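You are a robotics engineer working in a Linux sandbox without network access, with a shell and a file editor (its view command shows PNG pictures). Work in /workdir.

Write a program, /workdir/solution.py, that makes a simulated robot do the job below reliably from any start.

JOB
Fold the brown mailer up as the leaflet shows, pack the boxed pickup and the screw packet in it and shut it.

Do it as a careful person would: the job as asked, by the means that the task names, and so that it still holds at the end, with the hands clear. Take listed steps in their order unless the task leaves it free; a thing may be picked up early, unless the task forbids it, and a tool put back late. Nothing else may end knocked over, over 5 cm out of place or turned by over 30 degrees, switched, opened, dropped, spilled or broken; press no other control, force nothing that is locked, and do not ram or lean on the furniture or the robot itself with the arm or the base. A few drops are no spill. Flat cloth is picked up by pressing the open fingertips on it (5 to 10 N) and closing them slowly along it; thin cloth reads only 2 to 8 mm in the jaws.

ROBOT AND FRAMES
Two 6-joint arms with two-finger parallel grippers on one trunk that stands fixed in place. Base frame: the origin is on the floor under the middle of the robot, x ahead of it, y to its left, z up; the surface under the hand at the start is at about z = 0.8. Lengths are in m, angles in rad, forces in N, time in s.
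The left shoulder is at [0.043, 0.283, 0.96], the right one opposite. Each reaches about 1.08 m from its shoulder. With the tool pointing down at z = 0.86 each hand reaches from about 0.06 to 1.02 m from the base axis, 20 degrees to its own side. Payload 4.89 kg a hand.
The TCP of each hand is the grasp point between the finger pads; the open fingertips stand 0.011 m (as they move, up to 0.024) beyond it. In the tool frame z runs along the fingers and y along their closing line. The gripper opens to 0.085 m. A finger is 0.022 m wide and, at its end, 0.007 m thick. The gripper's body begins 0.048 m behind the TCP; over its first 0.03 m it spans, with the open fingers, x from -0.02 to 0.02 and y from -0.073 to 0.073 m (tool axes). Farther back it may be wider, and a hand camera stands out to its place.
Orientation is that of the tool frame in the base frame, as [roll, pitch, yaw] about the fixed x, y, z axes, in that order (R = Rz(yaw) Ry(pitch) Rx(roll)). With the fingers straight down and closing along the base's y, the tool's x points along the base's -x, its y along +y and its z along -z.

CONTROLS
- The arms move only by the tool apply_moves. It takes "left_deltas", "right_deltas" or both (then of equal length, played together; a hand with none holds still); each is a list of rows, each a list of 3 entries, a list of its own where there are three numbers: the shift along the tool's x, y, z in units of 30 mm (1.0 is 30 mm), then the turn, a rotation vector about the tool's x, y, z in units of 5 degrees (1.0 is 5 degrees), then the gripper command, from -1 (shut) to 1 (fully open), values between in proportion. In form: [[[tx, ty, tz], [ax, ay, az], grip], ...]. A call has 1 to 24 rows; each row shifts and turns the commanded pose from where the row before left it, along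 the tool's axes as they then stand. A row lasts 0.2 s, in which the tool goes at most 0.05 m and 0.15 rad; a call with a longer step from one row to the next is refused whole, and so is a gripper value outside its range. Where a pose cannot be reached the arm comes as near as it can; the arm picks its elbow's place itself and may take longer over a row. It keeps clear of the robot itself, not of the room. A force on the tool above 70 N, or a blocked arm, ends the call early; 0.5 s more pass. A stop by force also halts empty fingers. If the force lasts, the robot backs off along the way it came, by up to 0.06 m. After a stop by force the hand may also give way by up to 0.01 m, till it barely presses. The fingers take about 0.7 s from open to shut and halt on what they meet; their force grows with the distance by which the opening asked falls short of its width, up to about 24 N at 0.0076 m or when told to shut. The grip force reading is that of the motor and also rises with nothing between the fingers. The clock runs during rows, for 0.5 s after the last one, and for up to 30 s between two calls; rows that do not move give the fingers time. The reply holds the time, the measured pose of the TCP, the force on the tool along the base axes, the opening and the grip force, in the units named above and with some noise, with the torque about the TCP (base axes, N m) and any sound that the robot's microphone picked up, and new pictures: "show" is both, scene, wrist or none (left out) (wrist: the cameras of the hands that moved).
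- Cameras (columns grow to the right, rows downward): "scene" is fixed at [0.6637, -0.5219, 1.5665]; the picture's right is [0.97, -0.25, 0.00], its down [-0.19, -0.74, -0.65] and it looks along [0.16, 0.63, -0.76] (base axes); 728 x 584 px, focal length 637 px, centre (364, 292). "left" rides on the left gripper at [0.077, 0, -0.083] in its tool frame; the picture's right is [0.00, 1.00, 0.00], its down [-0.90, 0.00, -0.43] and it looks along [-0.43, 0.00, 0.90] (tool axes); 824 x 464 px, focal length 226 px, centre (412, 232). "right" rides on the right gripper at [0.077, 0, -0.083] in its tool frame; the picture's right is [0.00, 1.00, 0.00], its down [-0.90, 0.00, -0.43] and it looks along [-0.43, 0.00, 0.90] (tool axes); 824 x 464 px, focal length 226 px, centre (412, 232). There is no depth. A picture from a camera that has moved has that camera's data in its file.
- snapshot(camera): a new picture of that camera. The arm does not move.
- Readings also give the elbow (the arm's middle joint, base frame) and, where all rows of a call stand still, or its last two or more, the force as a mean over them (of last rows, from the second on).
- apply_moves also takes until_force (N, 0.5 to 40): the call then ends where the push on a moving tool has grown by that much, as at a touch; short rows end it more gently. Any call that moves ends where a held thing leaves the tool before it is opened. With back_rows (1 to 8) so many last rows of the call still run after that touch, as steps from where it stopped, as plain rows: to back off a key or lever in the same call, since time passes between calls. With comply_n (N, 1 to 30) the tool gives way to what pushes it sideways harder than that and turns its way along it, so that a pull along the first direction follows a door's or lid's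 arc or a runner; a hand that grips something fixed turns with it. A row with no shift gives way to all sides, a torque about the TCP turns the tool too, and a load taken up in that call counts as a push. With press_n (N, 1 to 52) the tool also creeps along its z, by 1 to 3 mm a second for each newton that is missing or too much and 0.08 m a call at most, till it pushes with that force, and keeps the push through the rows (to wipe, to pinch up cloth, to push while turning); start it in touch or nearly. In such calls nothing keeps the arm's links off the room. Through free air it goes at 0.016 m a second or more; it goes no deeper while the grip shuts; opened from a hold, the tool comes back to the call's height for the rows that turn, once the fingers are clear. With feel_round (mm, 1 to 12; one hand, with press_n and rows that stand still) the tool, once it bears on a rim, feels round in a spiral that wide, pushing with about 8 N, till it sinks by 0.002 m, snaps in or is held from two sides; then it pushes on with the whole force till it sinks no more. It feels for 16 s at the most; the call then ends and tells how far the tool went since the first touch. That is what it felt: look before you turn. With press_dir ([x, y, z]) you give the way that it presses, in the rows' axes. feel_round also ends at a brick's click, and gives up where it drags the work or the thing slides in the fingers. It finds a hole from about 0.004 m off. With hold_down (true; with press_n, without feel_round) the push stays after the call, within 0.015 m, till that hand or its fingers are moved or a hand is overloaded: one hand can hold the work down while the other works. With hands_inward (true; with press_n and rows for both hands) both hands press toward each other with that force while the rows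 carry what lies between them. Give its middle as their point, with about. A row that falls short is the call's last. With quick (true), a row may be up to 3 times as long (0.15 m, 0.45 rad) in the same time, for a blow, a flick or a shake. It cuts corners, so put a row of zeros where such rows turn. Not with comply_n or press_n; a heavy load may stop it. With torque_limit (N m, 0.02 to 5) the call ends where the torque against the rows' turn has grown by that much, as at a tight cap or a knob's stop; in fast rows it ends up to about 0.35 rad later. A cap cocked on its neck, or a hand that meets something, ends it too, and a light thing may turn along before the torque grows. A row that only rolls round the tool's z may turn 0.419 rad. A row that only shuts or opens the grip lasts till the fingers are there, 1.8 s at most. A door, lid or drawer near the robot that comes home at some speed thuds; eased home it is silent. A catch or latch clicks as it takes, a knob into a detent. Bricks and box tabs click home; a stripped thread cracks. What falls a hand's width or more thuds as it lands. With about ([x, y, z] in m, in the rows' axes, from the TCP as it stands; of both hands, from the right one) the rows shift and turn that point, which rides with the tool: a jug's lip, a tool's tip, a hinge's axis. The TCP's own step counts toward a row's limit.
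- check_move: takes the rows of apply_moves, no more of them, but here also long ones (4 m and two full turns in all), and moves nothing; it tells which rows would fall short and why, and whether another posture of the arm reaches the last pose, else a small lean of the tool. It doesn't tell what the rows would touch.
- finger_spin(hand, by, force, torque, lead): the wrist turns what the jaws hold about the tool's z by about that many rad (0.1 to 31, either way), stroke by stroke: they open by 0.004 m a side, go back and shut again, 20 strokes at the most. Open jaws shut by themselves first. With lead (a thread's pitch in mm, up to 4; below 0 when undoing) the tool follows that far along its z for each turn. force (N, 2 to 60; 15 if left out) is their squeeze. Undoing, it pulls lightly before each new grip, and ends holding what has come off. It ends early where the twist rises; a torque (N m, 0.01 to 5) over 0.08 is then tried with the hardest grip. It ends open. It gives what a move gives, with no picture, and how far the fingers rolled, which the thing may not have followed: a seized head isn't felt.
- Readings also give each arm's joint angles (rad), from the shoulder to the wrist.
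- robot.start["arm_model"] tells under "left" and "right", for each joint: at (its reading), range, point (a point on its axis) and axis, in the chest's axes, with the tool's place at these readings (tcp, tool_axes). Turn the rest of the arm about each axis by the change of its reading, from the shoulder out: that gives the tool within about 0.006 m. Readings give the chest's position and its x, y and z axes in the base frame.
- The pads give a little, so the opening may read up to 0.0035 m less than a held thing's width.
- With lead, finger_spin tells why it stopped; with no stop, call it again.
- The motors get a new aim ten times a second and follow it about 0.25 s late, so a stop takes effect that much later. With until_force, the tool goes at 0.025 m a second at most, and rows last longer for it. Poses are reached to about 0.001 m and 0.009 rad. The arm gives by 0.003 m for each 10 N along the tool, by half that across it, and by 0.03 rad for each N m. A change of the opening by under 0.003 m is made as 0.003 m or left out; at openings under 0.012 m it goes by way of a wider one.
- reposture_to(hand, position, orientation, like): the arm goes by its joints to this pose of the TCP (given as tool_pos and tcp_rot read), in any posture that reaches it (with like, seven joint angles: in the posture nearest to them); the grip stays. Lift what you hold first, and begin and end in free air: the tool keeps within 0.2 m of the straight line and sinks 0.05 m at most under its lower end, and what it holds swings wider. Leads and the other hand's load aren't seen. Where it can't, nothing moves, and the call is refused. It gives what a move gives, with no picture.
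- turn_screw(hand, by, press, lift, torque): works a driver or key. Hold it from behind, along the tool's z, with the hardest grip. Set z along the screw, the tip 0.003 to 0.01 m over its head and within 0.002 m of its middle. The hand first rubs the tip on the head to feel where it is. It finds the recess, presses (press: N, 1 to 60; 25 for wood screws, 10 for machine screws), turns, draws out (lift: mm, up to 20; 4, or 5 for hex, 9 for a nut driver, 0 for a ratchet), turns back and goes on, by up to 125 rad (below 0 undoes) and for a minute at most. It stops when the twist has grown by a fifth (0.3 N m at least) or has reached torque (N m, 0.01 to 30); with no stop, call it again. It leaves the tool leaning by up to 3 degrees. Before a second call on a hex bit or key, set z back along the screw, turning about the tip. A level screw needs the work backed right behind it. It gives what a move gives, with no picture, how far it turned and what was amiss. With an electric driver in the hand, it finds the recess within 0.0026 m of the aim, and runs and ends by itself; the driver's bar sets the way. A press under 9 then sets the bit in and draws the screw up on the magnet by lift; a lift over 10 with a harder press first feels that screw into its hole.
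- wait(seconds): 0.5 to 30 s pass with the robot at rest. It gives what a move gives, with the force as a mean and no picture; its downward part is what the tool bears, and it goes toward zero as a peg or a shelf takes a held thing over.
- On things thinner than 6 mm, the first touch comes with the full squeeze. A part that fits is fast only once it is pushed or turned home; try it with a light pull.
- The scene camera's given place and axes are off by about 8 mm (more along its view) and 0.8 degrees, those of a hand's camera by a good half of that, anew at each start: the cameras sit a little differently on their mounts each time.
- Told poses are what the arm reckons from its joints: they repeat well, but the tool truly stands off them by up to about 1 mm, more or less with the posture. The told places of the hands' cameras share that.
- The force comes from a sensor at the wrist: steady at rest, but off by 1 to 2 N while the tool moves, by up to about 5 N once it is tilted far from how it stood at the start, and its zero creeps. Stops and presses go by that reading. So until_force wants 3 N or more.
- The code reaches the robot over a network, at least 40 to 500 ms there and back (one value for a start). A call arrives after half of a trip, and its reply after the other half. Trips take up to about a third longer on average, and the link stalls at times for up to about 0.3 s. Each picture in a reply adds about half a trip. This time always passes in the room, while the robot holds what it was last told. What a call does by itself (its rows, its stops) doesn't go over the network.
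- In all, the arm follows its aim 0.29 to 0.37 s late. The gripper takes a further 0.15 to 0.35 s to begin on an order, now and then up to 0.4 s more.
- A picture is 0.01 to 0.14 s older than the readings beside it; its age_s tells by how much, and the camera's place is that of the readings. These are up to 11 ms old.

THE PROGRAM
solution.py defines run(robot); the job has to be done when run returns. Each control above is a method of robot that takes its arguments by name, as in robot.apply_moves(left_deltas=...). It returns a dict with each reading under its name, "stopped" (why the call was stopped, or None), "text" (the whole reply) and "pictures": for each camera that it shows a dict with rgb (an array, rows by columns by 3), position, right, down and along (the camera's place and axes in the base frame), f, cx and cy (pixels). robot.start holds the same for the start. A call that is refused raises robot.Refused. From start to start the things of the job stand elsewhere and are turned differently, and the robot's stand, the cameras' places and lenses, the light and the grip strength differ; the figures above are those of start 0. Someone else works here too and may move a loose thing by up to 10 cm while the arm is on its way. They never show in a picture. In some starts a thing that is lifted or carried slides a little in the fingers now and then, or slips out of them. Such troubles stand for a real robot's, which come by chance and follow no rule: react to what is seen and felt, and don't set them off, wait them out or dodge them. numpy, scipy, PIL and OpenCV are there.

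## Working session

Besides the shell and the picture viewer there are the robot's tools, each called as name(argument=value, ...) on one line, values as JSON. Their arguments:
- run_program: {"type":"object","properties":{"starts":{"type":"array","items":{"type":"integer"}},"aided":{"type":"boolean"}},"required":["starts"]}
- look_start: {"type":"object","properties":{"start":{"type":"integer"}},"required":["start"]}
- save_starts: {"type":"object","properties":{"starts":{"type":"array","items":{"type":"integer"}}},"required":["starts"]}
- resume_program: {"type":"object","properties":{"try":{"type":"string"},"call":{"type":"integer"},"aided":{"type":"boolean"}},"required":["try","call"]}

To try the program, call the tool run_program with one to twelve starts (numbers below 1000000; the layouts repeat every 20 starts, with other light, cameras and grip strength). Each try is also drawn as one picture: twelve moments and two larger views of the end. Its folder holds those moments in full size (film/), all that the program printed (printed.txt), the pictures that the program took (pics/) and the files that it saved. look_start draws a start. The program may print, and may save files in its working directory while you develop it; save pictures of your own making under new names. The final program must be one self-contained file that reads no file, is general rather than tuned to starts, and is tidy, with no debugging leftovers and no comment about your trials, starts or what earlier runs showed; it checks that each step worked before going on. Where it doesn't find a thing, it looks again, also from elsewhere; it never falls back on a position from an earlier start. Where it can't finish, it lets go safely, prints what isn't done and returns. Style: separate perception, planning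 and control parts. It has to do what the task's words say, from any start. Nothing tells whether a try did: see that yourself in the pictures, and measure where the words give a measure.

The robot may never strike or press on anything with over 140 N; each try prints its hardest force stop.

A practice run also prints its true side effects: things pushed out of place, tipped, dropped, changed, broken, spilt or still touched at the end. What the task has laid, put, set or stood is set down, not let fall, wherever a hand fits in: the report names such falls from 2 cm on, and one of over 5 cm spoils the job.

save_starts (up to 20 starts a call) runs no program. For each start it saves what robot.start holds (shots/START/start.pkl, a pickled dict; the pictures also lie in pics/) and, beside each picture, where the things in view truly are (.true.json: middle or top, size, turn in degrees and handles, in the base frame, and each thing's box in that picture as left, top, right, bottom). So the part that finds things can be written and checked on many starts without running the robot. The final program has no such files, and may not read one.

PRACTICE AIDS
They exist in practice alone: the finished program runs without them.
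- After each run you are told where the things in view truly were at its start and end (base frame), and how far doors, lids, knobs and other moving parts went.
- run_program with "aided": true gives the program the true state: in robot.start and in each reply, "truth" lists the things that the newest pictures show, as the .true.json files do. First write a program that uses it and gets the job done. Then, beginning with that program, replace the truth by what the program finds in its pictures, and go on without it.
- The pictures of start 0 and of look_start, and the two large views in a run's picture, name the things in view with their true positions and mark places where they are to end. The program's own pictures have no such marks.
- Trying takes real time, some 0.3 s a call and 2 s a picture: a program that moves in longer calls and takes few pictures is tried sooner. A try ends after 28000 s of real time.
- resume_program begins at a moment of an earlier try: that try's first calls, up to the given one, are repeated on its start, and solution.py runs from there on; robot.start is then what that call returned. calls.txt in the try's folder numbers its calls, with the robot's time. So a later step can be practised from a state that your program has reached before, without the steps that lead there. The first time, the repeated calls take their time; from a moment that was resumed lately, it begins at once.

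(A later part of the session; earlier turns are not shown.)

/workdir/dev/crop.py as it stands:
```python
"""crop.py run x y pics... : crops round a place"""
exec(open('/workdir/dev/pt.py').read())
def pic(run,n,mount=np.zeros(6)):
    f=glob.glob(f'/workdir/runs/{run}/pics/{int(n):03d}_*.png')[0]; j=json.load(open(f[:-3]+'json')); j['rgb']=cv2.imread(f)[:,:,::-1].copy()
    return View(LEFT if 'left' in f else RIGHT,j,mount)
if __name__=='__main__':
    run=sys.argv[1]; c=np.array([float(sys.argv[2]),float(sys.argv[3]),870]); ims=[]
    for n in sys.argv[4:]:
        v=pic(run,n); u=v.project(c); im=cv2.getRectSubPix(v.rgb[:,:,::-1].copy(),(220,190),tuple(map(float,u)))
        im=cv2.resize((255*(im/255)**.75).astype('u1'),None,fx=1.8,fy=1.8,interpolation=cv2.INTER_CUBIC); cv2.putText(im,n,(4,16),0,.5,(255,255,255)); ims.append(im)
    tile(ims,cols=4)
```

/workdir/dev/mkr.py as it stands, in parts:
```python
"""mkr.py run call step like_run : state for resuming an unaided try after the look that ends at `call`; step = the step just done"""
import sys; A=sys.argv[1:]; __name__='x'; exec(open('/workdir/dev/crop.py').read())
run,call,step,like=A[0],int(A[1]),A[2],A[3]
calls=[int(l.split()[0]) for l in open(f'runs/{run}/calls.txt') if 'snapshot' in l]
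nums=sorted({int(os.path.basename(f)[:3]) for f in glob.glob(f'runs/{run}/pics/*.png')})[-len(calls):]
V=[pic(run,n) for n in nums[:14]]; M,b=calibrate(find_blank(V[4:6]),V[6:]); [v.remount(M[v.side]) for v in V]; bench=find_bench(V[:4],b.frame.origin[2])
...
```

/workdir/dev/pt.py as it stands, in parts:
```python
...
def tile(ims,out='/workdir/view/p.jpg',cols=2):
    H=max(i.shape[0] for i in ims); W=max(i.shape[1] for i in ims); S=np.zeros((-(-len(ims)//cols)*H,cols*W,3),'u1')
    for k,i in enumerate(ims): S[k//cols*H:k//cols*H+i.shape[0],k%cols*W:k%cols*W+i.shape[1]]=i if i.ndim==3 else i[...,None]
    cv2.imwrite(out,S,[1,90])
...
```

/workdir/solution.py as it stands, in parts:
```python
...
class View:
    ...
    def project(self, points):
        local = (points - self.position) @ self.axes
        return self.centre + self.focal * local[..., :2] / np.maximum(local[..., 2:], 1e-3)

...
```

run_program(starts=[28,145,247,352,437,560,661,783])

```text
start 28: the program ran to its end; ended at 1174 s after 494 calls; force stops 0; side effects: none; picture: runs/059_start28/film.png
truly, at the start (base frame, m): brown mailer middle [0.621, -0.18, 0.801], turned -65.0 degrees; boxed pickup middle [0.813, 0.12, 0.809], turned -96.0 degrees; brown mailer inside top [0.625, -0.178, 0.803], turned -65.0 degrees; screw packet middle [0.787, -0.291, 0.808], turned -101.0 degrees; brown mailer right inner wall middle [0.699, -0.346, 0.801], turned to -0.0 degrees (shut 90.0, open 0.0); brown mailer right wall top middle [0.685, -0.317, 0.801], turned to -0.0 degrees (shut 90.0, open 0.0); brown mailer right front ear middle [0.599, -0.307, 0.801], turned to -0.0 degrees (shut 90.0, open 0.0); brown mailer right outer wall middle [0.671, -0.287, 0.801],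 turned to -0.0 degrees (shut 90.0, open 0.0); felt polishing block middle [0.577, -0.541, 0.818], turned -96.0 degrees; brown mailer right back ear middle [0.733, -0.244, 0.801], turned to 0.0 degrees (shut 90.0, open 0.0); open wax tin middle [0.737, -0.557, 0.81], turned -96.0 degrees; brown mailer left inner wall middle [0.543, -0.015, 0.801], turned to -0.0 degrees (shut 90.0, open 0.0); brown mailer front wall middle [0.553, -0.212, 0.801], turned to -0.0 degrees (shut 90.0, open 0.0); fret rubber middle [0.899, -0.427, 1.292], turned -88.0 degrees; brown mailer left wall top middle [0.557, -0.044, 0.801], turned to -0.0 degrees (shut 90.0, open 0.0); brown mailer right lid wing middle [0.799, -0.205, 0.801], turned to 0.0 degrees (shut 90.0, open 0.0)
truly, at the end (base frame, m): brown mailer left wall top middle [0.524, 0.082, 0.861], turned to 90.4 degrees (shut 90.0, open 0.0); brown mailer right wall top middle [0.519, -0.089, 0.861], turned to 89.0 degrees (shut 90.0, open 0.0); brown mailer left outer wall middle [0.524, 0.085, 0.831], turned to 89.5 degrees (shut 90.0, open 0.0); brown mailer right outer wall middle [0.519, -0.092, 0.831], turned to 89.5 degrees (shut 90.0, open 0.0); brown mailer right lid wing middle [0.521, -0.081, 0.837], turned to 89.0 degrees (shut 90.0, open 0.0); brown mailer left lid wing middle [0.525, 0.073, 0.837], turned to 89.9 degrees (shut 90.0, open 0.0); brown mailer right inner wall middle [0.519, -0.085, 0.832], turned to 90.3 degrees (shut 90.0, open 0.0); brown mailer left inner wall middle [0.524, 0.078, 0.832], turned to 88.9 degrees (shut 90.0, open 0.0); brown mailer lid middle [0.522, -0.004, 0.858], turned to 91.5 degrees (shut 90.0, open 0.0); brown mailer back wall middle [0.567, -0.005, 0.831], turned to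 91.2 degrees (shut 90.0, open 0.0); brown mailer tuck flap middle [0.478, -0.002, 0.83], turned to 88.1 degrees (shut 90.0, open 0.0); brown mailer front wall middle [0.475, -0.002, 0.831], turned to 89.2 degrees (shut 90.0, open 0.0); felt polishing block middle [0.577, -0.541, 0.818], turned -96.0 degrees; mailer leaflet middle [0.955, -0.222, 0.943], turned -95.0 degrees; bench tuner switch middle [0.92, 0.143, 0.845], turned to -0.0 degrees (shut 0.0, open 50.0); battery tester test button middle [0.957, 0.287, 0.842], slid to -0.0 (shut 0.0, open 0.004)
truly, parts that move: brown mailer right inner wall turns from 90 (shut) to 0 (open) degrees: -0 at the start, -0 to 109.7 on the way, 90.3 at the end; brown mailer right wall top turns from 90 (shut) to 0 (open) degrees: -0 at the start, -0 to 92.5 on the way, 89 at the end; brown mailer right front ear turns from 90 (shut) to 0 (open) degrees: -0 at the start, -27.9 to 158.9 on the way, 89.4 at the end; brown mailer right outer wall turns from 90 (shut) to 0 (open) degrees: -0 at the start, -0 to 90.4 on the way, 89.5 at the end; brown mailer right back ear turns from 90 (shut) to 0 (open) degrees: 0 at the start, -17.3 to 158.7 on the way, 89.4 at the end; brown mailer left inner wall turns from 90 (shut) to 0 (open) degrees: -0 at the start, -0 to 109.1 on the way, 88.9 at the end; brown mailer front wall turns from 90 (shut) to 0 (open) degrees: -0 at the start, -0 to 146.9 on the way, 89.2 at the end; brown mailer left wall top turns from 90 (shut) to 0 (open) degrees: -0 at the start, -0.3 to 98.7 on the way, 90.4 at the end
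The mailer is folded, packed and shut.

start 145: the program ran to its end; ended at 1305 s after 506 calls; force stops 0; side effects: none; picture: runs/059_start145/film.png
truly, at the start (base frame, m): brown mailer middle [0.768, -0.108, 0.801], turned 79.0 degrees; boxed pickup middle [0.915, 0.114, 0.809], turned -78.0 degrees; brown mailer inside top [0.764, -0.107, 0.803], turned 79.0 degrees; screw packet middle [0.909, -0.337, 0.808], turned -118.0 degrees; brown mailer left lid wing middle [0.602, -0.175, 0.801], turned to 0.0 degrees (shut 90.0, open 0.0); brown mailer left back ear middle [0.675, -0.196, 0.801], turned to 0.0 degrees (shut 90.0, open 0.0); brown mailer tuck flap middle [0.551, -0.065, 0.801], turned to -0.0 degrees (shut 90.0, open 0.0); brown mailer lid middle [0.62, -0.079, 0.801], turned to -0.0 degrees (shut 90.0, open 0.0); brown mailer right lid wing middle [0.64, 0.018, 0.801], turned to 0.0 degrees (shut 90.0, open 0.0); brown mailer left inner wall middle [0.733, -0.287, 0.801], turned to -0.0 degrees (shut 90.0, open 0.0); brown mailer left wall top middle [0.739, -0.256, 0.801], turned to -0.0 degrees (shut 90.0, open 0.0); brown mailer left outer wall middle [0.746, -0.223, 0.801], turned to -0.0 degrees (shut 90.0, open 0.0); brown mailer back wall middle [0.693, -0.093, 0.801], turned to -0.0 degrees (shut 90.0, open 0.0); brown mailer right back ear middle [0.715, 0.01, 0.801], turned to 0.0 degrees (shut 90.0, open 0.0); brown mailer right inner wall middle [0.803, 0.072, 0.801], turned to -0.0 degrees (shut 90.0, open 0.0); brown mailer right wall top middle [0.797, 0.04, 0.801], turned to -0.0 degrees (shut 90.0, open 0.0)
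truly, at the end (base frame, m): brown mailer left wall top middle [0.514, 0.082, 0.861], turned to 88.4 degrees (shut 90.0, open 0.0); brown mailer right wall top middle [0.507, -0.088, 0.861], turned to 88.8 degrees (shut 90.0, open 0.0); brown mailer left outer wall middle [0.515, 0.085, 0.831], turned to 89.5 degrees (shut 90.0, open 0.0); brown mailer right outer wall middle [0.507, -0.092, 0.831], turned to 89.5 degrees (shut 90.0, open 0.0); brown mailer left lid wing middle [0.516, 0.074, 0.837], turned to 90.1 degrees (shut 90.0, open 0.0); brown mailer right lid wing middle [0.509, -0.08, 0.837], turned to 90.7 degrees (shut 90.0, open 0.0); brown mailer left inner wall middle [0.514, 0.078, 0.832], turned to 90.9 degrees (shut 90.0, open 0.0); brown mailer right inner wall middle [0.507, -0.084, 0.832], turned to 90.5 degrees (shut 90.0, open 0.0); brown mailer lid middle [0.511, -0.003, 0.858], turned to 91.4 degrees (shut 90.0, open 0.0); brown mailer back wall middle [0.556, -0.005, 0.831], turned to 91.3 degrees (shut 90.0, open 0.0); brown mailer tuck flap middle [0.467, -0.001, 0.83], turned to 88.1 degrees (shut 90.0, open 0.0); brown mailer front wall middle [0.464, -0.001, 0.831], turned to 89.1 degrees (shut 90.0, open 0.0); nine-volt battery middle [0.716, 0.555, 0.812], turned -92.0 degrees
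truly, parts that move: brown mailer left lid wing turns from 90 (shut) to 0 (open) degrees: 0 at the start, -1.2 to 162.3 on the way, 90.1 at the end; brown mailer left back ear turns from 90 (shut) to 0 (open) degrees: 0 at the start, -19.7 to 167.4 on the way, 89.4 at the end; brown mailer tuck flap turns from 90 (shut) to 0 (open) degrees: -0 at the start, -4.2 to 133.5 on the way, 88.1 at the end; brown mailer lid turns from 90 (shut) to 0 (open) degrees: -0 at the start, -61 to 91.5 on the way, 91.4 at the end; brown mailer right lid wing turns from 90 (shut) to 0 (open) degrees: 0 at the start, 0 to 165.2 on the way, 90.7 at the end; brown mailer left inner wall turns from 90 (shut) to 0 (open) degrees: -0 at the start, -0 to 108 on the way, 90.9 at the end; brown mailer left wall top turns from 90 (shut) to 0 (open) degrees: -0 at the start, -0.4 to 98.9 on the way, 88.4 at the end; brown mailer left outer wall turns from 90 (shut) to 0 (open) degrees: -0 at the start, -0.6 to 90.4 on the way, 89.5 at the end
The mailer is folded, packed and shut.

start 247: the program ran to its end; ended at 1323 s after 525 calls; force stops 0; side effects: none; picture: runs/059_start247/film.png
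truly, at the start (base frame, m): brown mailer middle [0.593, 0.077, 0.801], turned 65.0 degrees; boxed pickup middle [0.795, 0.16, 0.809], turned -70.0 degrees; brown mailer inside top [0.59, 0.079, 0.803], turned 65.0 degrees; screw packet middle [0.792, -0.219, 0.808], turned -60.0 degrees; brown mailer right inner wall middle [0.671, 0.243, 0.801], turned to -0.0 degrees (shut 90.0, open 0.0); brown mailer right wall top middle [0.657, 0.214, 0.801], turned to -0.0 degrees (shut 90.0, open 0.0); brown mailer right back ear middle [0.57, 0.204, 0.801], turned to 0.0 degrees (shut 90.0, open 0.0); brown mailer right lid wing middle [0.499, 0.23, 0.801], turned to 0.0 degrees (shut 90.0, open 0.0); brown mailer right outer wall middle [0.643, 0.184, 0.801], turned to -0.0 degrees (shut 90.0, open 0.0); brown mailer left inner wall middle [0.515, -0.088, 0.801], turned to -0.0 degrees (shut 90.0, open 0.0); brown mailer left wall top middle [0.529, -0.059, 0.801], turned to -0.0 degrees (shut 90.0, open 0.0); brown mailer right front ear middle [0.705, 0.14, 0.801], turned to -0.0 degrees (shut 90.0, open 0.0); brown mailer left front ear middle [0.616, -0.05, 0.801], turned to -0.0 degrees (shut 90.0, open 0.0); brown mailer left outer wall middle [0.543, -0.03, 0.801], turned to -0.0 degrees (shut 90.0, open 0.0); brown mailer back wall middle [0.524, 0.109, 0.801], turned to -0.0 degrees (shut 90.0, open 0.0); brown mailer lid middle [0.457, 0.141, 0.801], turned to -0.0 degrees (shut 90.0, open 0.0)
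truly, at the end (base frame, m): brown mailer left wall top middle [0.509, 0.078, 0.861], turned to 89.2 degrees (shut 90.0, open 0.0); brown mailer right wall top middle [0.504, -0.092, 0.861], turned to 90.0 degrees (shut 90.0, open 0.0); brown mailer left outer wall middle [0.509, 0.082, 0.831], turned to 89.5 degrees (shut 90.0, open 0.0); brown mailer right outer wall middle [0.504, -0.095, 0.831], turned to 89.5 degrees (shut 90.0, open 0.0); brown mailer right lid wing middle [0.506, -0.084, 0.837], turned to 89.6 degrees (shut 90.0, open 0.0); brown mailer left lid wing middle [0.511, 0.07, 0.837], turned to 90.8 degrees (shut 90.0, open 0.0); brown mailer left inner wall middle [0.509, 0.075, 0.832], turned to 90.1 degrees (shut 90.0, open 0.0); brown mailer right inner wall middle [0.504, -0.088, 0.832], turned to 89.3 degrees (shut 90.0, open 0.0); brown mailer lid middle [0.507, -0.007, 0.858], turned to 91.5 degrees (shut 90.0, open 0.0); brown mailer back wall middle [0.552, -0.008, 0.831], turned to 91.3 degrees (shut 90.0, open 0.0); brown mailer tuck flap middle [0.463, -0.005, 0.83], turned to 88.1 degrees (shut 90.0, open 0.0); brown mailer front wall middle [0.46, -0.005, 0.831], turned to 89.1 degrees (shut 90.0, open 0.0); felt polishing block middle [0.625, -0.467, 0.818], turned -90.0 degrees; cloths drawer middle [0.471, -0.218, 0.671], slid to 0.0 (shut 0.0, open 0.336); bench tuner switch middle [0.893, 0.249, 0.845], turned to -0.0 degrees (shut 0.0, open 50.0); strings drawer middle [0.468, 0.362, 0.671], slid to 0.0 (shut 0.0, open 0.336)
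truly, parts that move: brown mailer right inner wall turns from 90 (shut) to 0 (open) degrees: -0 at the start, -0 to 108.6 on the way, 89.3 at the end; brown mailer right wall top turns from 90 (shut) to 0 (open) degrees: -0 at the start, -0 to 97.2 on the way, 90 at the end; brown mailer right back ear turns from 90 (shut) to 0 (open) degrees: 0 at the start, -20.4 to 157.7 on the way, 89.4 at the end; brown mailer right lid wing turns from 90 (shut) to 0 (open) degrees: 0 at the start, 0 to 163.2 on the way, 89.6 at the end; brown mailer right outer wall turns from 90 (shut) to 0 (open) degrees: -0 at the start, -0 to 90.4 on the way, 89.5 at the end; brown mailer left inner wall turns from 90 (shut) to 0 (open) degrees: -0 at the start, -0 to 105.7 on the way, 90.1 at the end; brown mailer left wall top turns from 90 (shut) to 0 (open) degrees: -0 at the start, -0.3 to 98.9 on the way, 89.2 at the end; brown mailer right front ear turns from 90 (shut) to 0 (open) degrees: -0 at the start, -30 to 161.5 on the way, 89.4 at the end
The mailer is folded, packed and shut.

start 352: the program ran to its end; ended at 1111 s after 460 calls; force stops 0; side effects: none; picture: runs/059_start352/film.png
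truly, at the start (base frame, m): brown mailer middle [0.712, 0.116, 0.801], turned -62.0 degrees; boxed pickup middle [0.875, 0.375, 0.809], turned -68.0 degrees; brown mailer inside top [0.715, 0.118, 0.803], turned -62.0 degrees; screw packet middle [0.955, -0.07, 0.808], turned -82.0 degrees; brown mailer left inner wall middle [0.626, 0.278, 0.801], turned to -0.0 degrees (shut 90.0, open 0.0); brown mailer left wall top middle [0.641, 0.249, 0.801], turned to -0.0 degrees (shut 90.0, open 0.0); brown mailer right front ear middle [0.695, -0.011, 0.801], turned to -0.0 degrees (shut 90.0, open 0.0); brown mailer left outer wall middle [0.656, 0.22, 0.801], turned to -0.0 degrees (shut 90.0, open 0.0); brown mailer left back ear middle [0.728, 0.244, 0.801], turned to 0.0 degrees (shut 90.0, open 0.0); brown mailer left lid wing middle [0.798, 0.273, 0.801], turned to 0.0 degrees (shut 90.0, open 0.0); brown mailer front wall middle [0.645, 0.081, 0.801], turned to -0.0 degrees (shut 90.0, open 0.0); brown mailer left front ear middle [0.597, 0.174, 0.801], turned to -0.0 degrees (shut 90.0, open 0.0); brown mailer right wall top middle [0.783, -0.017, 0.801], turned to -0.0 degrees (shut 90.0, open 0.0); brown mailer right inner wall middle [0.798, -0.045, 0.801], turned to -0.0 degrees (shut 90.0, open 0.0); brown mailer right outer wall middle [0.767, 0.012, 0.801], turned to -0.0 degrees (shut 90.0, open 0.0); cloths drawer middle [0.623, -0.126, 0.671], slid to 0.0 (shut 0.0, open 0.336)
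truly, at the end (base frame, m): brown mailer right wall top middle [0.482, -0.086, 0.861], turned to 88.9 degrees (shut 90.0, open 0.0); brown mailer left wall top middle [0.485, 0.085, 0.86], turned to 90.7 degrees (shut 90.0, open 0.0); brown mailer right outer wall middle [0.482, -0.089, 0.831], turned to 89.5 degrees (shut 90.0, open 0.0); brown mailer right lid wing middle [0.484, -0.078, 0.837], turned to 89.0 degrees (shut 90.0, open 0.0); brown mailer left outer wall middle [0.485, 0.088, 0.831], turned to 89.5 degrees (shut 90.0, open 0.0); brown mailer right inner wall middle [0.482, -0.082, 0.832], turned to 90.4 degrees (shut 90.0, open 0.0); brown mailer left lid wing middle [0.486, 0.077, 0.837], turned to 89.1 degrees (shut 90.0, open 0.0); brown mailer left inner wall middle [0.485, 0.081, 0.832], turned to 88.6 degrees (shut 90.0, open 0.0); brown mailer lid middle [0.484, -0.001, 0.858], turned to 91.4 degrees (shut 90.0, open 0.0); brown mailer back wall middle [0.529, -0.001, 0.831], turned to 91.3 degrees (shut 90.0, open 0.0); brown mailer tuck flap middle [0.439, 0.0, 0.83], turned to 88.1 degrees (shut 90.0, open 0.0); brown mailer front wall middle [0.436, 0.0, 0.831], turned to 89.1 degrees (shut 90.0, open 0.0); cloths drawer middle [0.623, -0.126, 0.671], slid to 0.0 (shut 0.0, open 0.336); felt polishing block middle [0.81, -0.35, 0.818], turned -81.0 degrees; strings drawer middle [0.535, 0.448, 0.671], slid to 0.0 (shut 0.0, open 0.336)
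truly, parts that move: brown mailer left inner wall turns from 90 (shut) to 0 (open) degrees: -0 at the start, -0 to 100.6 on the way, 88.6 at the end; brown mailer left wall top turns from 90 (shut) to 0 (open) degrees: -0 at the start, -0.3 to 98.9 on the way, 90.7 at the end; brown mailer right front ear turns from 90 (shut) to 0 (open) degrees: -0 at the start, -27.9 to 162.6 on the way, 89.4 at the end; brown mailer left outer wall turns from 90 (shut) to 0 (open) degrees: -0 at the start, -0.5 to 90.4 on the way, 89.5 at the end; brown mailer left back ear turns from 90 (shut) to 0 (open) degrees: 0 at the start, -20.7 to 162.7 on the way, 89.4 at the end; brown mailer left lid wing turns from 90 (shut) to 0 (open) degrees: 0 at the start, -0.7 to 162.4 on the way, 89.1 at the end; brown mailer front wall turns from 90 (shut) to 0 (open) degrees: -0 at the start, -0 to 146.4 on the way, 89.1 at the end; brown mailer left front ear turns from 90 (shut) to 0 (open) degrees: -0 at the start, -27.9 to 168.2 on the way, 89.4 at the end
The mailer is folded, packed and shut.

start 437: the program ran to its end; ended at 1322 s after 530 calls; force stops 0; side effects: none; picture: runs/059_start437/film.png
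truly, at the start (base frame, m): brown mailer middle [0.758, -0.201, 0.801], turned 13.0 degrees; boxed pickup middle [0.919, 0.031, 0.809], turned -121.0 degrees; brown mailer inside top [0.757, -0.197, 0.803], turned 13.0 degrees; screw packet middle [0.815, -0.421, 0.808], turned -91.0 degrees; brown mailer left front ear middle [0.672, -0.297, 0.801], turned to -0.0 degrees (shut 90.0, open 0.0); brown mailer left inner wall middle [0.58, -0.241, 0.801], turned to -0.0 degrees (shut 90.0, open 0.0); brown mailer left wall top middle [0.611, -0.234, 0.801], turned to -0.0 degrees (shut 90.0, open 0.0); felt polishing block middle [0.64, -0.642, 0.818], turned -99.0 degrees; brown mailer left outer wall middle [0.643, -0.227, 0.801], turned to -0.0 degrees (shut 90.0, open 0.0); brown mailer front wall middle [0.775, -0.275, 0.801], turned to -0.0 degrees (shut 90.0, open 0.0); brown mailer tuck flap middle [0.71, 0.015, 0.801], turned to -0.0 degrees (shut 90.0, open 0.0); brown mailer left back ear middle [0.64, -0.151, 0.801], turned to 0.0 degrees (shut 90.0, open 0.0); brown mailer left lid wing middle [0.63, -0.076, 0.801], turned to 0.0 degrees (shut 90.0, open 0.0); open wax tin middle [0.798, -0.669, 0.81], turned -99.0 degrees; brown mailer lid middle [0.725, -0.054, 0.801], turned to -0.0 degrees (shut 90.0, open 0.0); brown mailer back wall middle [0.742, -0.127, 0.801], turned to -0.0 degrees (shut 90.0, open 0.0)
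truly, at the end (base frame, m): brown mailer left wall top middle [0.514, 0.077, 0.86], turned to 90.7 degrees (shut 90.0, open 0.0); brown mailer right wall top middle [0.497, -0.092, 0.861], turned to 88.3 degrees (shut 90.0, open 0.0); brown mailer left outer wall middle [0.515, 0.081, 0.831], turned to 89.5 degrees (shut 90.0, open 0.0); brown mailer left lid wing middle [0.515, 0.069, 0.837], turned to 89.7 degrees (shut 90.0, open 0.0); brown mailer left inner wall middle [0.514, 0.074, 0.832], turned to 88.6 degrees (shut 90.0, open 0.0); brown mailer right outer wall middle [0.497, -0.096, 0.831], turned to 89.5 degrees (shut 90.0, open 0.0); brown mailer right lid wing middle [0.5, -0.084, 0.837], turned to 90.5 degrees (shut 90.0, open 0.0); brown mailer right inner wall middle [0.498, -0.088, 0.832], turned to 91.0 degrees (shut 90.0, open 0.0); brown mailer lid middle [0.506, -0.007, 0.858], turned to 91.3 degrees (shut 90.0, open 0.0); brown mailer back wall middle [0.551, -0.012, 0.831], turned to 91.3 degrees (shut 90.0, open 0.0); brown mailer tuck flap middle [0.462, -0.003, 0.83], turned to 88.3 degrees (shut 90.0, open 0.0); brown mailer front wall middle [0.459, -0.003, 0.831], turned to 89.1 degrees (shut 90.0, open 0.0); strings drawer middle [0.626, 0.201, 0.671], slid to 0.0 (shut 0.0, open 0.336); cloths drawer middle [0.532, -0.371, 0.671], slid to 0.0 (shut 0.0, open 0.336); nine-volt battery middle [0.795, 0.501, 0.812], turned -99.0 degrees
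truly, parts that move: brown mailer left front ear turns from 90 (shut) to 0 (open) degrees: -0 at the start, -27.9 to 168.8 on the way, 89.4 at the end; brown mailer left inner wall turns from 90 (shut) to 0 (open) degrees: -0 at the start, -0 to 107.6 on the way, 88.6 at the end; brown mailer left wall top turns from 90 (shut) to 0 (open) degrees: -0 at the start, -0.3 to 98.9 on the way, 90.7 at the end; brown mailer left outer wall turns from 90 (shut) to 0 (open) degrees: -0 at the start, -0.7 to 90.4 on the way, 89.5 at the end; brown mailer front wall turns from 90 (shut) to 0 (open) degrees: -0 at the start, -0 to 146.6 on the way, 89.1 at the end; brown mailer tuck flap turns from 90 (shut) to 0 (open) degrees: -0 at the start, -4 to 129.2 on the way, 88.3 at the end; brown mailer left back ear turns from 90 (shut) to 0 (open) degrees: 0 at the start, -18.7 to 162.2 on the way, 89.4 at the end; brown mailer left lid wing turns from 90 (shut) to 0 (open) degrees: 0 at the start, -0.8 to 162.1 on the way, 89.7 at the end
The mailer is folded, packed and shut.

start 560: the program ran to its end; ended at 1312 s after 550 calls; force stops 0; side effects: none; picture: runs/059_start560/film.png
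truly, at the start (base frame, m): brown mailer middle [0.774, -0.011, 0.801], turned 68.0 degrees; boxed pickup middle [0.816, 0.265, 0.809], turned -167.0 degrees; brown mailer inside top [0.77, -0.009, 0.803], turned 68.0 degrees; screw packet middle [0.916, -0.15, 0.808], turned -76.0 degrees; brown mailer left inner wall middle [0.706, -0.18, 0.801], turned to -0.0 degrees (shut 90.0, open 0.0); brown mailer left lid wing middle [0.598, -0.046, 0.801], turned to 0.0 degrees (shut 90.0, open 0.0); brown mailer right lid wing middle [0.672, 0.137, 0.801], turned to 0.0 degrees (shut 90.0, open 0.0); brown mailer left back ear middle [0.666, -0.08, 0.801], turned to 0.0 degrees (shut 90.0, open 0.0); brown mailer left wall top middle [0.718, -0.151, 0.801], turned to -0.0 degrees (shut 90.0, open 0.0); brown mailer left outer wall middle [0.73, -0.12, 0.801], turned to -0.0 degrees (shut 90.0, open 0.0); bench tuner switch middle [0.942, 0.324, 0.845], turned to -0.0 degrees (shut 0.0, open 50.0); brown mailer right back ear middle [0.744, 0.115, 0.801], turned to 0.0 degrees (shut 90.0, open 0.0); brown mailer right inner wall middle [0.843, 0.159, 0.801], turned to -0.0 degrees (shut 90.0, open 0.0); battery tester test button middle [0.945, 0.473, 0.842], slid to -0.0 (shut 0.0, open 0.004); brown mailer right wall top middle [0.831, 0.129, 0.801], turned to -0.0 degrees (shut 90.0, open 0.0); brown mailer tuck flap middle [0.569, 0.072, 0.801], turned to -0.0 degrees (shut 90.0, open 0.0)
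truly, at the end (base frame, m): brown mailer left wall top middle [0.512, 0.078, 0.861], turned to 89.7 degrees (shut 90.0, open 0.0); brown mailer right wall top middle [0.499, -0.092, 0.861], turned to 88.0 degrees (shut 90.0, open 0.0); brown mailer left outer wall middle [0.513, 0.081, 0.831], turned to 89.5 degrees (shut 90.0, open 0.0); brown mailer left lid wing middle [0.513, 0.069, 0.837], turned to 90.2 degrees (shut 90.0, open 0.0); brown mailer left inner wall middle [0.512, 0.074, 0.832], turned to 89.6 degrees (shut 90.0, open 0.0); brown mailer right outer wall middle [0.499, -0.096, 0.831], turned to 89.5 degrees (shut 90.0, open 0.0); brown mailer right lid wing middle [0.502, -0.084, 0.837], turned to 90.6 degrees (shut 90.0, open 0.0); brown mailer right inner wall middle [0.5, -0.088, 0.832], turned to 91.3 degrees (shut 90.0, open 0.0); brown mailer lid middle [0.506, -0.007, 0.858], turned to 91.4 degrees (shut 90.0, open 0.0); brown mailer back wall middle [0.552, -0.011, 0.831], turned to 91.3 degrees (shut 90.0, open 0.0); brown mailer tuck flap middle [0.462, -0.004, 0.83], turned to 88.1 degrees (shut 90.0, open 0.0); brown mailer front wall middle [0.459, -0.004, 0.831], turned to 89.1 degrees (shut 90.0, open 0.0); felt polishing block middle [0.766, -0.42, 0.818], turned -82.0 degrees; bench tuner switch middle [0.942, 0.324, 0.845], turned to -0.0 degrees (shut 0.0, open 50.0)
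truly, parts that move: brown mailer left inner wall turns from 90 (shut) to 0 (open) degrees: -0 at the start, -0 to 102 on the way, 89.6 at the end; brown mailer left lid wing turns from 90 (shut) to 0 (open) degrees: 0 at the start, -0.9 to 164 on the way, 90.2 at the end; brown mailer right lid wing turns from 90 (shut) to 0 (open) degrees: 0 at the start, 0 to 166.2 on the way, 90.6 at the end; brown mailer left back ear turns from 90 (shut) to 0 (open) degrees: 0 at the start, -21.7 to 163.3 on the way, 89.4 at the end; brown mailer left wall top turns from 90 (shut) to 0 (open) degrees: -0 at the start, -0.4 to 98.4 on the way, 89.7 at the end; brown mailer left outer wall turns from 90 (shut) to 0 (open) degrees: -0 at the start, -0.3 to 90.4 on the way, 89.5 at the end; bench tuner switch turns from 0 (shut) to 50 (open) degrees: -0 at the start, -0 to -0 on the way, -0 at the end; brown mailer right back ear turns from 90 (shut) to 0 (open) degrees: 0 at the start, -21.7 to 156.3 on the way, 89.4 at the end
While trying to pack the screw packet: stopped in row 12 (right hand): the held thing left the tool; the commanded pose is now the measured one
The mailer is folded, packed and shut.

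start 661: the program ran to its end; ended at 1238 s after 515 calls; force stops 0; side effects: none; picture: runs/059_start661/film.png
truly, at the start (base frame, m): brown mailer middle [0.584, -0.011, 0.801], turned 2.0 degrees; boxed pickup middle [0.756, 0.212, 0.809], turned -14.0 degrees; brown mailer inside top [0.584, -0.007, 0.803], turned 2.0 degrees; screw packet middle [0.739, -0.241, 0.808], turned -107.0 degrees; brown mailer left front ear middle [0.481, -0.089, 0.801], turned to -0.0 degrees (shut 90.0, open 0.0); brown mailer front wall middle [0.586, -0.087, 0.801], turned to -0.0 degrees (shut 90.0, open 0.0); brown mailer tuck flap middle [0.576, 0.21, 0.801], turned to -0.0 degrees (shut 90.0, open 0.0); brown mailer lid middle [0.579, 0.14, 0.801], turned to -0.0 degrees (shut 90.0, open 0.0); brown mailer left lid wing middle [0.48, 0.136, 0.801], turned to 0.0 degrees (shut 90.0, open 0.0); brown mailer back wall middle [0.581, 0.065, 0.801], turned to -0.0 degrees (shut 90.0, open 0.0); felt polishing block middle [0.577, -0.468, 0.818], turned -91.0 degrees; brown mailer left back ear middle [0.476, 0.06, 0.801], turned to 0.0 degrees (shut 90.0, open 0.0); brown mailer left outer wall middle [0.466, -0.015, 0.801], turned to -0.0 degrees (shut 90.0, open 0.0); brown mailer left wall top middle [0.433, -0.016, 0.801], turned to -0.0 degrees (shut 90.0, open 0.0); brown mailer right lid wing middle [0.677, 0.142, 0.801], turned to 0.0 degrees (shut 90.0, open 0.0); brown mailer right front ear middle [0.691, -0.082, 0.801], turned to -0.0 degrees (shut 90.0, open 0.0)
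truly, at the end (base frame, m): brown mailer right wall top middle [0.522, -0.088, 0.861], turned to 89.4 degrees (shut 90.0, open 0.0); brown mailer left wall top middle [0.524, 0.082, 0.861], turned to 89.3 degrees (shut 90.0, open 0.0); brown mailer right outer wall middle [0.522, -0.091, 0.831], turned to 89.5 degrees (shut 90.0, open 0.0); brown mailer right lid wing middle [0.524, -0.08, 0.837], turned to 90.1 degrees (shut 90.0, open 0.0); brown mailer right inner wall middle [0.522, -0.084, 0.832], turned to 89.9 degrees (shut 90.0, open 0.0); brown mailer left outer wall middle [0.524, 0.086, 0.831], turned to 89.5 degrees (shut 90.0, open 0.0); brown mailer left lid wing middle [0.526, 0.075, 0.837], turned to 89.0 degrees (shut 90.0, open 0.0); brown mailer left inner wall middle [0.524, 0.079, 0.832], turned to 90.0 degrees (shut 90.0, open 0.0); brown mailer lid middle [0.523, -0.003, 0.858], turned to 91.3 degrees (shut 90.0, open 0.0); brown mailer back wall middle [0.569, -0.003, 0.831], turned to 91.3 degrees (shut 90.0, open 0.0); brown mailer tuck flap middle [0.479, -0.002, 0.83], turned to 88.2 degrees (shut 90.0, open 0.0); brown mailer front wall middle [0.476, -0.002, 0.831], turned to 89.1 degrees (shut 90.0, open 0.0); felt polishing block middle [0.577, -0.468, 0.818], turned -91.0 degrees; bench tuner switch middle [0.866, 0.241, 0.845], turned to -0.0 degrees (shut 0.0, open 50.0); mailer leaflet middle [0.924, -0.132, 0.943], turned -86.0 degrees; cloths drawer middle [0.431, -0.214, 0.671], slid to 0.0 (shut 0.0, open 0.336)
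truly, parts that move: brown mailer left front ear turns from 90 (shut) to 0 (open) degrees: -0 at the start, -27.9 to 160.4 on the way, 89.4 at the end; brown mailer front wall turns from 90 (shut) to 0 (open) degrees: -0 at the start, -0 to 146.8 on the way, 89.1 at the end; brown mailer tuck flap turns from 90 (shut) to 0 (open) degrees: -0 at the start, -4.2 to 132.3 on the way, 88.2 at the end; brown mailer lid turns from 90 (shut) to 0 (open) degrees: -0 at the start, -61.2 to 91.5 on the way, 91.3 at the end; brown mailer left lid wing turns from 90 (shut) to 0 (open) degrees: 0 at the start, -0.5 to 160.9 on the way, 89 at the end; brown mailer back wall turns from 90 (shut) to 0 (open) degrees: -0 at the start, -0 to 143.9 on the way, 91.3 at the end; brown mailer left back ear turns from 90 (shut) to 0 (open) degrees: 0 at the start, -17.2 to 165.2 on the way, 89.4 at the end; brown mailer left outer wall turns from 90 (shut) to 0 (open) degrees: -0 at the start, -0.5 to 90.4 on the way, 89.5 at the end
The mailer is folded, packed and shut.

start 783: the program ran to its end; ended at 1227 s after 514 calls; force stops 0; side effects: none; picture: runs/059_start783/film.png
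truly, at the start (base frame, m): brown mailer middle [0.705, 0.116, 0.801], turned 136.0 degrees; boxed pickup middle [0.89, 0.149, 0.809], turned -111.0 degrees; brown mailer inside top [0.702, 0.113, 0.803], turned 136.0 degrees; screw packet middle [0.77, -0.169, 0.808], turned -98.0 degrees; brown mailer tuck flap middle [0.551, -0.042, 0.801], turned to -0.0 degrees (shut 90.0, open 0.0); brown mailer right front ear middle [0.682, 0.243, 0.801], turned to -0.0 degrees (shut 90.0, open 0.0); brown mailer right inner wall middle [0.574, 0.244, 0.801], turned to -0.0 degrees (shut 90.0, open 0.0); brown mailer right wall top middle [0.597, 0.222, 0.801], turned to -0.0 degrees (shut 90.0, open 0.0); brown mailer left lid wing middle [0.671, -0.06, 0.801], turned to 0.0 degrees (shut 90.0, open 0.0); brown mailer right outer wall middle [0.621, 0.199, 0.801], turned to -0.0 degrees (shut 90.0, open 0.0); brown mailer lid middle [0.6, 0.009, 0.801], turned to -0.0 degrees (shut 90.0, open 0.0); felt polishing block middle [0.557, -0.415, 0.818], turned -105.0 degrees; brown mailer front wall middle [0.758, 0.171, 0.801], turned to -0.0 degrees (shut 90.0, open 0.0); brown mailer right back ear middle [0.578, 0.136, 0.801], turned to 0.0 degrees (shut 90.0, open 0.0); brown mailer right lid wing middle [0.53, 0.077, 0.801], turned to 0.0 degrees (shut 90.0, open 0.0); brown mailer left back ear middle [0.728, -0.01, 0.801], turned to 0.0 degrees (shut 90.0, open 0.0)
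truly, at the end (base frame, m): brown mailer right wall top middle [0.515, -0.085, 0.861], turned to 89.0 degrees (shut 90.0, open 0.0); brown mailer left wall top middle [0.521, 0.085, 0.861], turned to 89.8 degrees (shut 90.0, open 0.0); brown mailer right outer wall middle [0.515, -0.089, 0.831], turned to 89.5 degrees (shut 90.0, open 0.0); brown mailer left outer wall middle [0.521, 0.088, 0.831], turned to 89.5 degrees (shut 90.0, open 0.0); brown mailer right lid wing middle [0.517, -0.077, 0.837], turned to 89.0 degrees (shut 90.0, open 0.0); brown mailer left lid wing middle [0.523, 0.077, 0.837], turned to 89.1 degrees (shut 90.0, open 0.0); brown mailer right inner wall middle [0.515, -0.081, 0.832], turned to 90.3 degrees (shut 90.0, open 0.0); brown mailer left inner wall middle [0.521, 0.081, 0.832], turned to 89.5 degrees (shut 90.0, open 0.0); brown mailer lid middle [0.518, 0.0, 0.858], turned to 91.5 degrees (shut 90.0, open 0.0); brown mailer back wall middle [0.564, -0.002, 0.831], turned to 91.1 degrees (shut 90.0, open 0.0); felt polishing block middle [0.557, -0.415, 0.818], turned -105.0 degrees; brown mailer tuck flap middle [0.474, 0.002, 0.83], turned to 88.1 degrees (shut 90.0, open 0.0); brown mailer front wall middle [0.471, 0.002, 0.831], turned to 89.3 degrees (shut 90.0, open 0.0); open wax tin middle [0.712, -0.457, 0.81], turned -105.0 degrees; mailer leaflet middle [0.934, -0.156, 0.943], turned -98.0 degrees; fret rubber middle [0.892, -0.325, 1.292], turned -95.0 degrees
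truly, parts that move: brown mailer tuck flap turns from 90 (shut) to 0 (open) degrees: -0 at the start, -4.2 to 128.7 on the way, 88.1 at the end; brown mailer right front ear turns from 90 (shut) to 0 (open) degrees: -0 at the start, -43.6 to 161.7 on the way, 89.4 at the end; brown mailer right inner wall turns from 90 (shut) to 0 (open) degrees: -0 at the start, -0 to 110.5 on the way, 90.3 at the end; brown mailer right wall top turns from 90 (shut) to 0 (open) degrees: -0 at the start, -0 to 98.3 on the way, 89 at the end; brown mailer left lid wing turns from 90 (shut) to 0 (open) degrees: 0 at the start, -0.5 to 162.5 on the way, 89.1 at the end; brown mailer right outer wall turns from 90 (shut) to 0 (open) degrees: -0 at the start, -0 to 90.4 on the way, 89.5 at the end; brown mailer lid turns from 90 (shut) to 0 (open) degrees: -0 at the start, -62.2 to 91.5 on the way, 91.5 at the end; brown mailer front wall turns from 90 (shut) to 0 (open) degrees: -0 at the start, -0 to 150.6 on the way, 89.3 at the end
The mailer is folded, packed and shut.
```

```bash
cd /workdir && cmp solution.py old/final_v2.py && echo same
cat > dev/ends.py <<'EOF'
"""ends.py runs... : the last open view and the last view of each try"""
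import sys; A=sys.argv[1:]; __name__='x'; exec(open('/workdir/dev/crop.py').read())
ims=[]
for run in A:
    nums=sorted({int(os.path.basename(f)[:3]) for f in glob.glob(f'runs/{run}/pics/*.png')})
    for n in (nums[-11],nums[-1]):
        v=pic(run,n); c=np.array([v.position[0]+15,v.position[1]-245,850.]); im=cv2.getRectSubPix(v.rgb[:,:,::-1].copy(),(240,170),tuple(map(float,v.project(c))))
        im=(255*(im/255)**.75).astype('u1'); cv2.putText(im,run[9:],(4,16),0,.5,(255,255,255)); ims.append(im)
tile(ims,cols=4 if len(ims)<=16 else 6)
EOF
python3 dev/ends.py $(cd runs; ls -d 059_*)
```

```text
same
```

View /workdir/view/p.jpg

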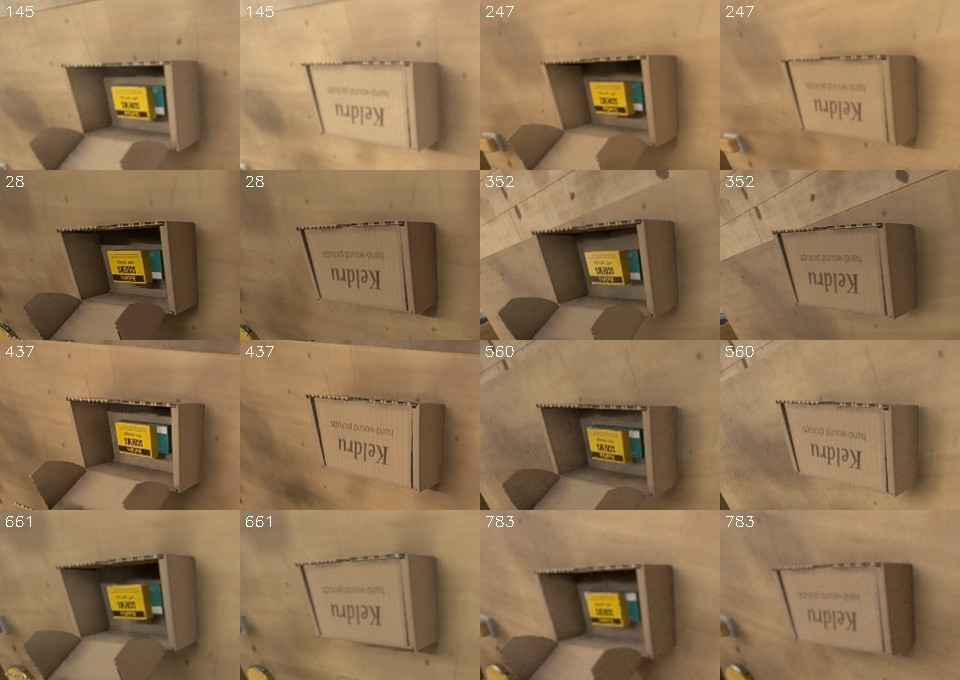

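run_program(starts=[1002,2104,3206,4309,5410,6511,7613,8714,9815,10916,12018,13119])

```text
start 1002: the program ran to its end; ended at 1586 s after 590 calls; force stops 0; side effects: none; picture: runs/060_start1002/film.png
truly, at the start (base frame, m): brown mailer middle [0.693, 0.055, 0.801], turned 82.0 degrees; boxed pickup middle [0.753, 0.353, 0.809], turned 160.0 degrees; brown mailer inside top [0.689, 0.056, 0.803], turned 82.0 degrees; screw packet middle [0.842, -0.078, 0.808], turned -49.0 degrees; brown mailer left inner wall middle [0.667, -0.126, 0.801], turned to -0.0 degrees (shut 90.0, open 0.0); brown mailer left wall top middle [0.672, -0.094, 0.801], turned to -0.0 degrees (shut 90.0, open 0.0); brown mailer left outer wall middle [0.676, -0.061, 0.801], turned to -0.0 degrees (shut 90.0, open 0.0); brown mailer left back ear middle [0.604, -0.038, 0.801], turned to 0.0 degrees (shut 90.0, open 0.0); brown mailer left front ear middle [0.752, -0.059, 0.801], turned to -0.0 degrees (shut 90.0, open 0.0); brown mailer left lid wing middle [0.531, -0.021, 0.801], turned to 0.0 degrees (shut 90.0, open 0.0); brown mailer back wall middle [0.617, 0.066, 0.801], turned to -0.0 degrees (shut 90.0, open 0.0); brown mailer front wall middle [0.768, 0.045, 0.801], turned to -0.0 degrees (shut 90.0, open 0.0); brown mailer right inner wall middle [0.719, 0.236, 0.801], turned to -0.0 degrees (shut 90.0, open 0.0); brown mailer lid middle [0.544, 0.076, 0.801], turned to -0.0 degrees (shut 90.0, open 0.0); brown mailer right wall top middle [0.714, 0.205, 0.801], turned to -0.0 degrees (shut 90.0, open 0.0); brown mailer right back ear middle [0.634, 0.17, 0.801], turned to 0.0 degrees (shut 90.0, open 0.0)
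truly, at the end (base frame, m): brown mailer left wall top middle [0.502, 0.082, 0.861], turned to 88.8 degrees (shut 90.0, open 0.0); brown mailer right wall top middle [0.496, -0.089, 0.86], turned to 93.7 degrees (shut 90.0, open 0.0); brown mailer left outer wall middle [0.502, 0.085, 0.831], turned to 89.5 degrees (shut 90.0, open 0.0); brown mailer right outer wall middle [0.495, -0.092, 0.831], turned to 89.5 degrees (shut 90.0, open 0.0); brown mailer left lid wing middle [0.503, 0.074, 0.837], turned to 89.6 degrees (shut 90.0, open 0.0); brown mailer right lid wing middle [0.498, -0.08, 0.837], turned to 90.4 degrees (shut 90.0, open 0.0); brown mailer left inner wall middle [0.502, 0.078, 0.832], turned to 90.5 degrees (shut 90.0, open 0.0); brown mailer right inner wall middle [0.496, -0.085, 0.831], turned to 85.6 degrees (shut 90.0, open 0.0); brown mailer lid middle [0.499, -0.004, 0.858], turned to 91.4 degrees (shut 90.0, open 0.0); brown mailer back wall middle [0.545, -0.005, 0.831], turned to 91.3 degrees (shut 90.0, open 0.0); brown mailer tuck flap middle [0.455, -0.002, 0.83], turned to 88.1 degrees (shut 90.0, open 0.0); brown mailer front wall middle [0.452, -0.002, 0.831], turned to 89.1 degrees (shut 90.0, open 0.0); felt polishing block middle [0.704, -0.364, 0.818], turned -81.0 degrees; bench tuner switch middle [0.855, 0.386, 0.845], turned to -0.0 degrees (shut 0.0, open 50.0); open wax tin middle [0.862, -0.338, 0.81], turned -81.0 degrees; strings drawer middle [0.418, 0.43, 0.671], slid to 0.0 (shut 0.0, open 0.336)
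truly, parts that move: brown mailer left inner wall turns from 90 (shut) to 0 (open) degrees: -0 at the start, -0 to 110 on the way, 90.5 at the end; brown mailer left wall top turns from 90 (shut) to 0 (open) degrees: -0 at the start, -0.4 to 98.1 on the way, 88.8 at the end; brown mailer left outer wall turns from 90 (shut) to 0 (open) degrees: -0 at the start, -0.4 to 90.4 on the way, 89.5 at the end; brown mailer left back ear turns from 90 (shut) to 0 (open) degrees: 0 at the start, -11.7 to 159.7 on the way, 89.4 at the end; brown mailer left front ear turns from 90 (shut) to 0 (open) degrees: -0 at the start, -19.6 to 164 on the way, 89.4 at the end; brown mailer left lid wing turns from 90 (shut) to 0 (open) degrees: 0 at the start, -0.6 to 161.6 on the way, 89.6 at the end; brown mailer back wall turns from 90 (shut) to 0 (open) degrees: -0 at the start, -0 to 141.8 on the way, 91.3 at the end; brown mailer front wall turns from 90 (shut) to 0 (open) degrees: -0 at the start, -0 to 143.3 on the way, 89.1 at the end
While trying to pack the boxed pickup: stopped in row 12 (left hand): the held thing left the tool; the commanded pose is now the measured one
The mailer is folded, packed and shut.

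start 2104: the program ran to its end; ended at 1552 s after 558 calls; force stops 0; side effects: none; picture: runs/060_start2104/film.png
truly, at the start (base frame, m): brown mailer middle [0.63, -0.122, 0.801], turned 75.0 degrees; boxed pickup middle [0.732, 0.208, 0.809], turned -95.0 degrees; brown mailer inside top [0.626, -0.121, 0.803], turned 75.0 degrees; screw packet middle [0.804, -0.221, 0.808], turned -77.0 degrees; brown mailer left inner wall middle [0.582, -0.299, 0.801], turned to -0.0 degrees (shut 90.0, open 0.0); brown mailer left wall top middle [0.591, -0.268, 0.801], turned to -0.0 degrees (shut 90.0, open 0.0); brown mailer left outer wall middle [0.599, -0.236, 0.801], turned to -0.0 degrees (shut 90.0, open 0.0); brown mailer left back ear middle [0.531, -0.204, 0.801], turned to 0.0 degrees (shut 90.0, open 0.0); brown mailer right inner wall middle [0.678, 0.054, 0.801], turned to -0.0 degrees (shut 90.0, open 0.0); brown mailer left front ear middle [0.674, -0.243, 0.801], turned to -0.0 degrees (shut 90.0, open 0.0); brown mailer right wall top middle [0.67, 0.023, 0.801], turned to -0.0 degrees (shut 90.0, open 0.0); brown mailer right back ear middle [0.586, -0.001, 0.801], turned to 0.0 degrees (shut 90.0, open 0.0); brown mailer left lid wing middle [0.46, -0.178, 0.801], turned to 0.0 degrees (shut 90.0, open 0.0); brown mailer right lid wing middle [0.511, 0.012, 0.801], turned to 0.0 degrees (shut 90.0, open 0.0); brown mailer right outer wall middle [0.661, -0.008, 0.801], turned to -0.0 degrees (shut 90.0, open 0.0); felt polishing block middle [0.681, -0.496, 0.818], turned -83.0 degrees
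truly, at the end (base frame, m): brown mailer right wall top middle [0.495, -0.089, 0.861], turned to 88.0 degrees (shut 90.0, open 0.0); brown mailer left wall top middle [0.497, 0.082, 0.861], turned to 89.1 degrees (shut 90.0, open 0.0); brown mailer right outer wall middle [0.495, -0.092, 0.831], turned to 89.5 degrees (shut 90.0, open 0.0); brown mailer right lid wing middle [0.497, -0.081, 0.837], turned to 90.0 degrees (shut 90.0, open 0.0); brown mailer left outer wall middle [0.497, 0.085, 0.831], turned to 89.5 degrees (shut 90.0, open 0.0); brown mailer right inner wall middle [0.495, -0.085, 0.832], turned to 91.3 degrees (shut 90.0, open 0.0); brown mailer left lid wing middle [0.498, 0.073, 0.837], turned to 91.2 degrees (shut 90.0, open 0.0); brown mailer left inner wall middle [0.497, 0.078, 0.832], turned to 90.2 degrees (shut 90.0, open 0.0); brown mailer lid middle [0.496, -0.004, 0.858], turned to 91.5 degrees (shut 90.0, open 0.0); brown mailer back wall middle [0.542, -0.004, 0.831], turned to 91.3 degrees (shut 90.0, open 0.0); brown mailer tuck flap middle [0.452, -0.003, 0.83], turned to 88.1 degrees (shut 90.0, open 0.0); brown mailer front wall middle [0.449, -0.003, 0.831], turned to 89.1 degrees (shut 90.0, open 0.0); cloths drawer middle [0.501, -0.265, 0.671], slid to 0.0 (shut 0.0, open 0.336); bench tuner switch middle [0.868, 0.246, 0.845], turned to -0.0 degrees (shut 0.0, open 50.0); felt polishing block middle [0.681, -0.496, 0.818], turned -83.0 degrees; strings drawer middle [0.433, 0.311, 0.671], slid to 0.0 (shut 0.0, open 0.336)
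truly, parts that move: brown mailer left inner wall turns from 90 (shut) to 0 (open) degrees: -0 at the start, -0 to 106.6 on the way, 90.2 at the end; brown mailer left wall top turns from 90 (shut) to 0 (open) degrees: -0 at the start, -0.4 to 98.9 on the way, 89.1 at the end; brown mailer left outer wall turns from 90 (shut) to 0 (open) degrees: -0 at the start, -0 to 90.4 on the way, 89.5 at the end; brown mailer left back ear turns from 90 (shut) to 0 (open) degrees: 0 at the start, -12.3 to 160.1 on the way, 89.4 at the end; brown mailer right inner wall turns from 90 (shut) to 0 (open) degrees: -0 at the start, -0 to 108.4 on the way, 91.3 at the end; brown mailer left front ear turns from 90 (shut) to 0 (open) degrees: -0 at the start, -18.6 to 162.5 on the way, 89.4 at the end; brown mailer right wall top turns from 90 (shut) to 0 (open) degrees: -0 at the start, -0 to 88.9 on the way, 88 at the end; brown mailer right back ear turns from 90 (shut) to 0 (open) degrees: 0 at the start, -12.3 to 155.7 on the way, 89.4 at the end
The mailer is folded, packed and shut.

start 3206: the program ran to its end; ended at 1336 s after 468 calls; force stops 0; side effects: none; picture: runs/060_start3206/film.png
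truly, at the start (base frame, m): brown mailer middle [0.671, -0.095, 0.801], turned -103.0 degrees; boxed pickup middle [0.765, 0.174, 0.809], turned 21.0 degrees; brown mailer inside top [0.674, -0.096, 0.803], turned -103.0 degrees; screw packet middle [0.759, -0.332, 0.808], turned -82.0 degrees; brown mailer right inner wall middle [0.629, -0.273, 0.801], turned to -0.0 degrees (shut 90.0, open 0.0); brown mailer right wall top middle [0.637, -0.242, 0.801], turned to -0.0 degrees (shut 90.0, open 0.0); brown mailer right outer wall middle [0.644, -0.21, 0.801], turned to -0.0 degrees (shut 90.0, open 0.0); brown mailer right back ear middle [0.719, -0.214, 0.801], turned to 0.0 degrees (shut 90.0, open 0.0); felt polishing block middle [0.573, -0.546, 0.818], turned -98.0 degrees; brown mailer right lid wing middle [0.795, -0.224, 0.801], turned to 0.0 degrees (shut 90.0, open 0.0); brown mailer left front ear middle [0.622, 0.024, 0.801], turned to -0.0 degrees (shut 90.0, open 0.0); brown mailer left inner wall middle [0.712, 0.083, 0.801], turned to -0.0 degrees (shut 90.0, open 0.0); open wax tin middle [0.732, -0.569, 0.81], turned -98.0 degrees; brown mailer right front ear middle [0.574, -0.181, 0.801], turned to -0.0 degrees (shut 90.0, open 0.0); brown mailer left wall top middle [0.704, 0.052, 0.801], turned to -0.0 degrees (shut 90.0, open 0.0); brown mailer left outer wall middle [0.697, 0.02, 0.801], turned to -0.0 degrees (shut 90.0, open 0.0)
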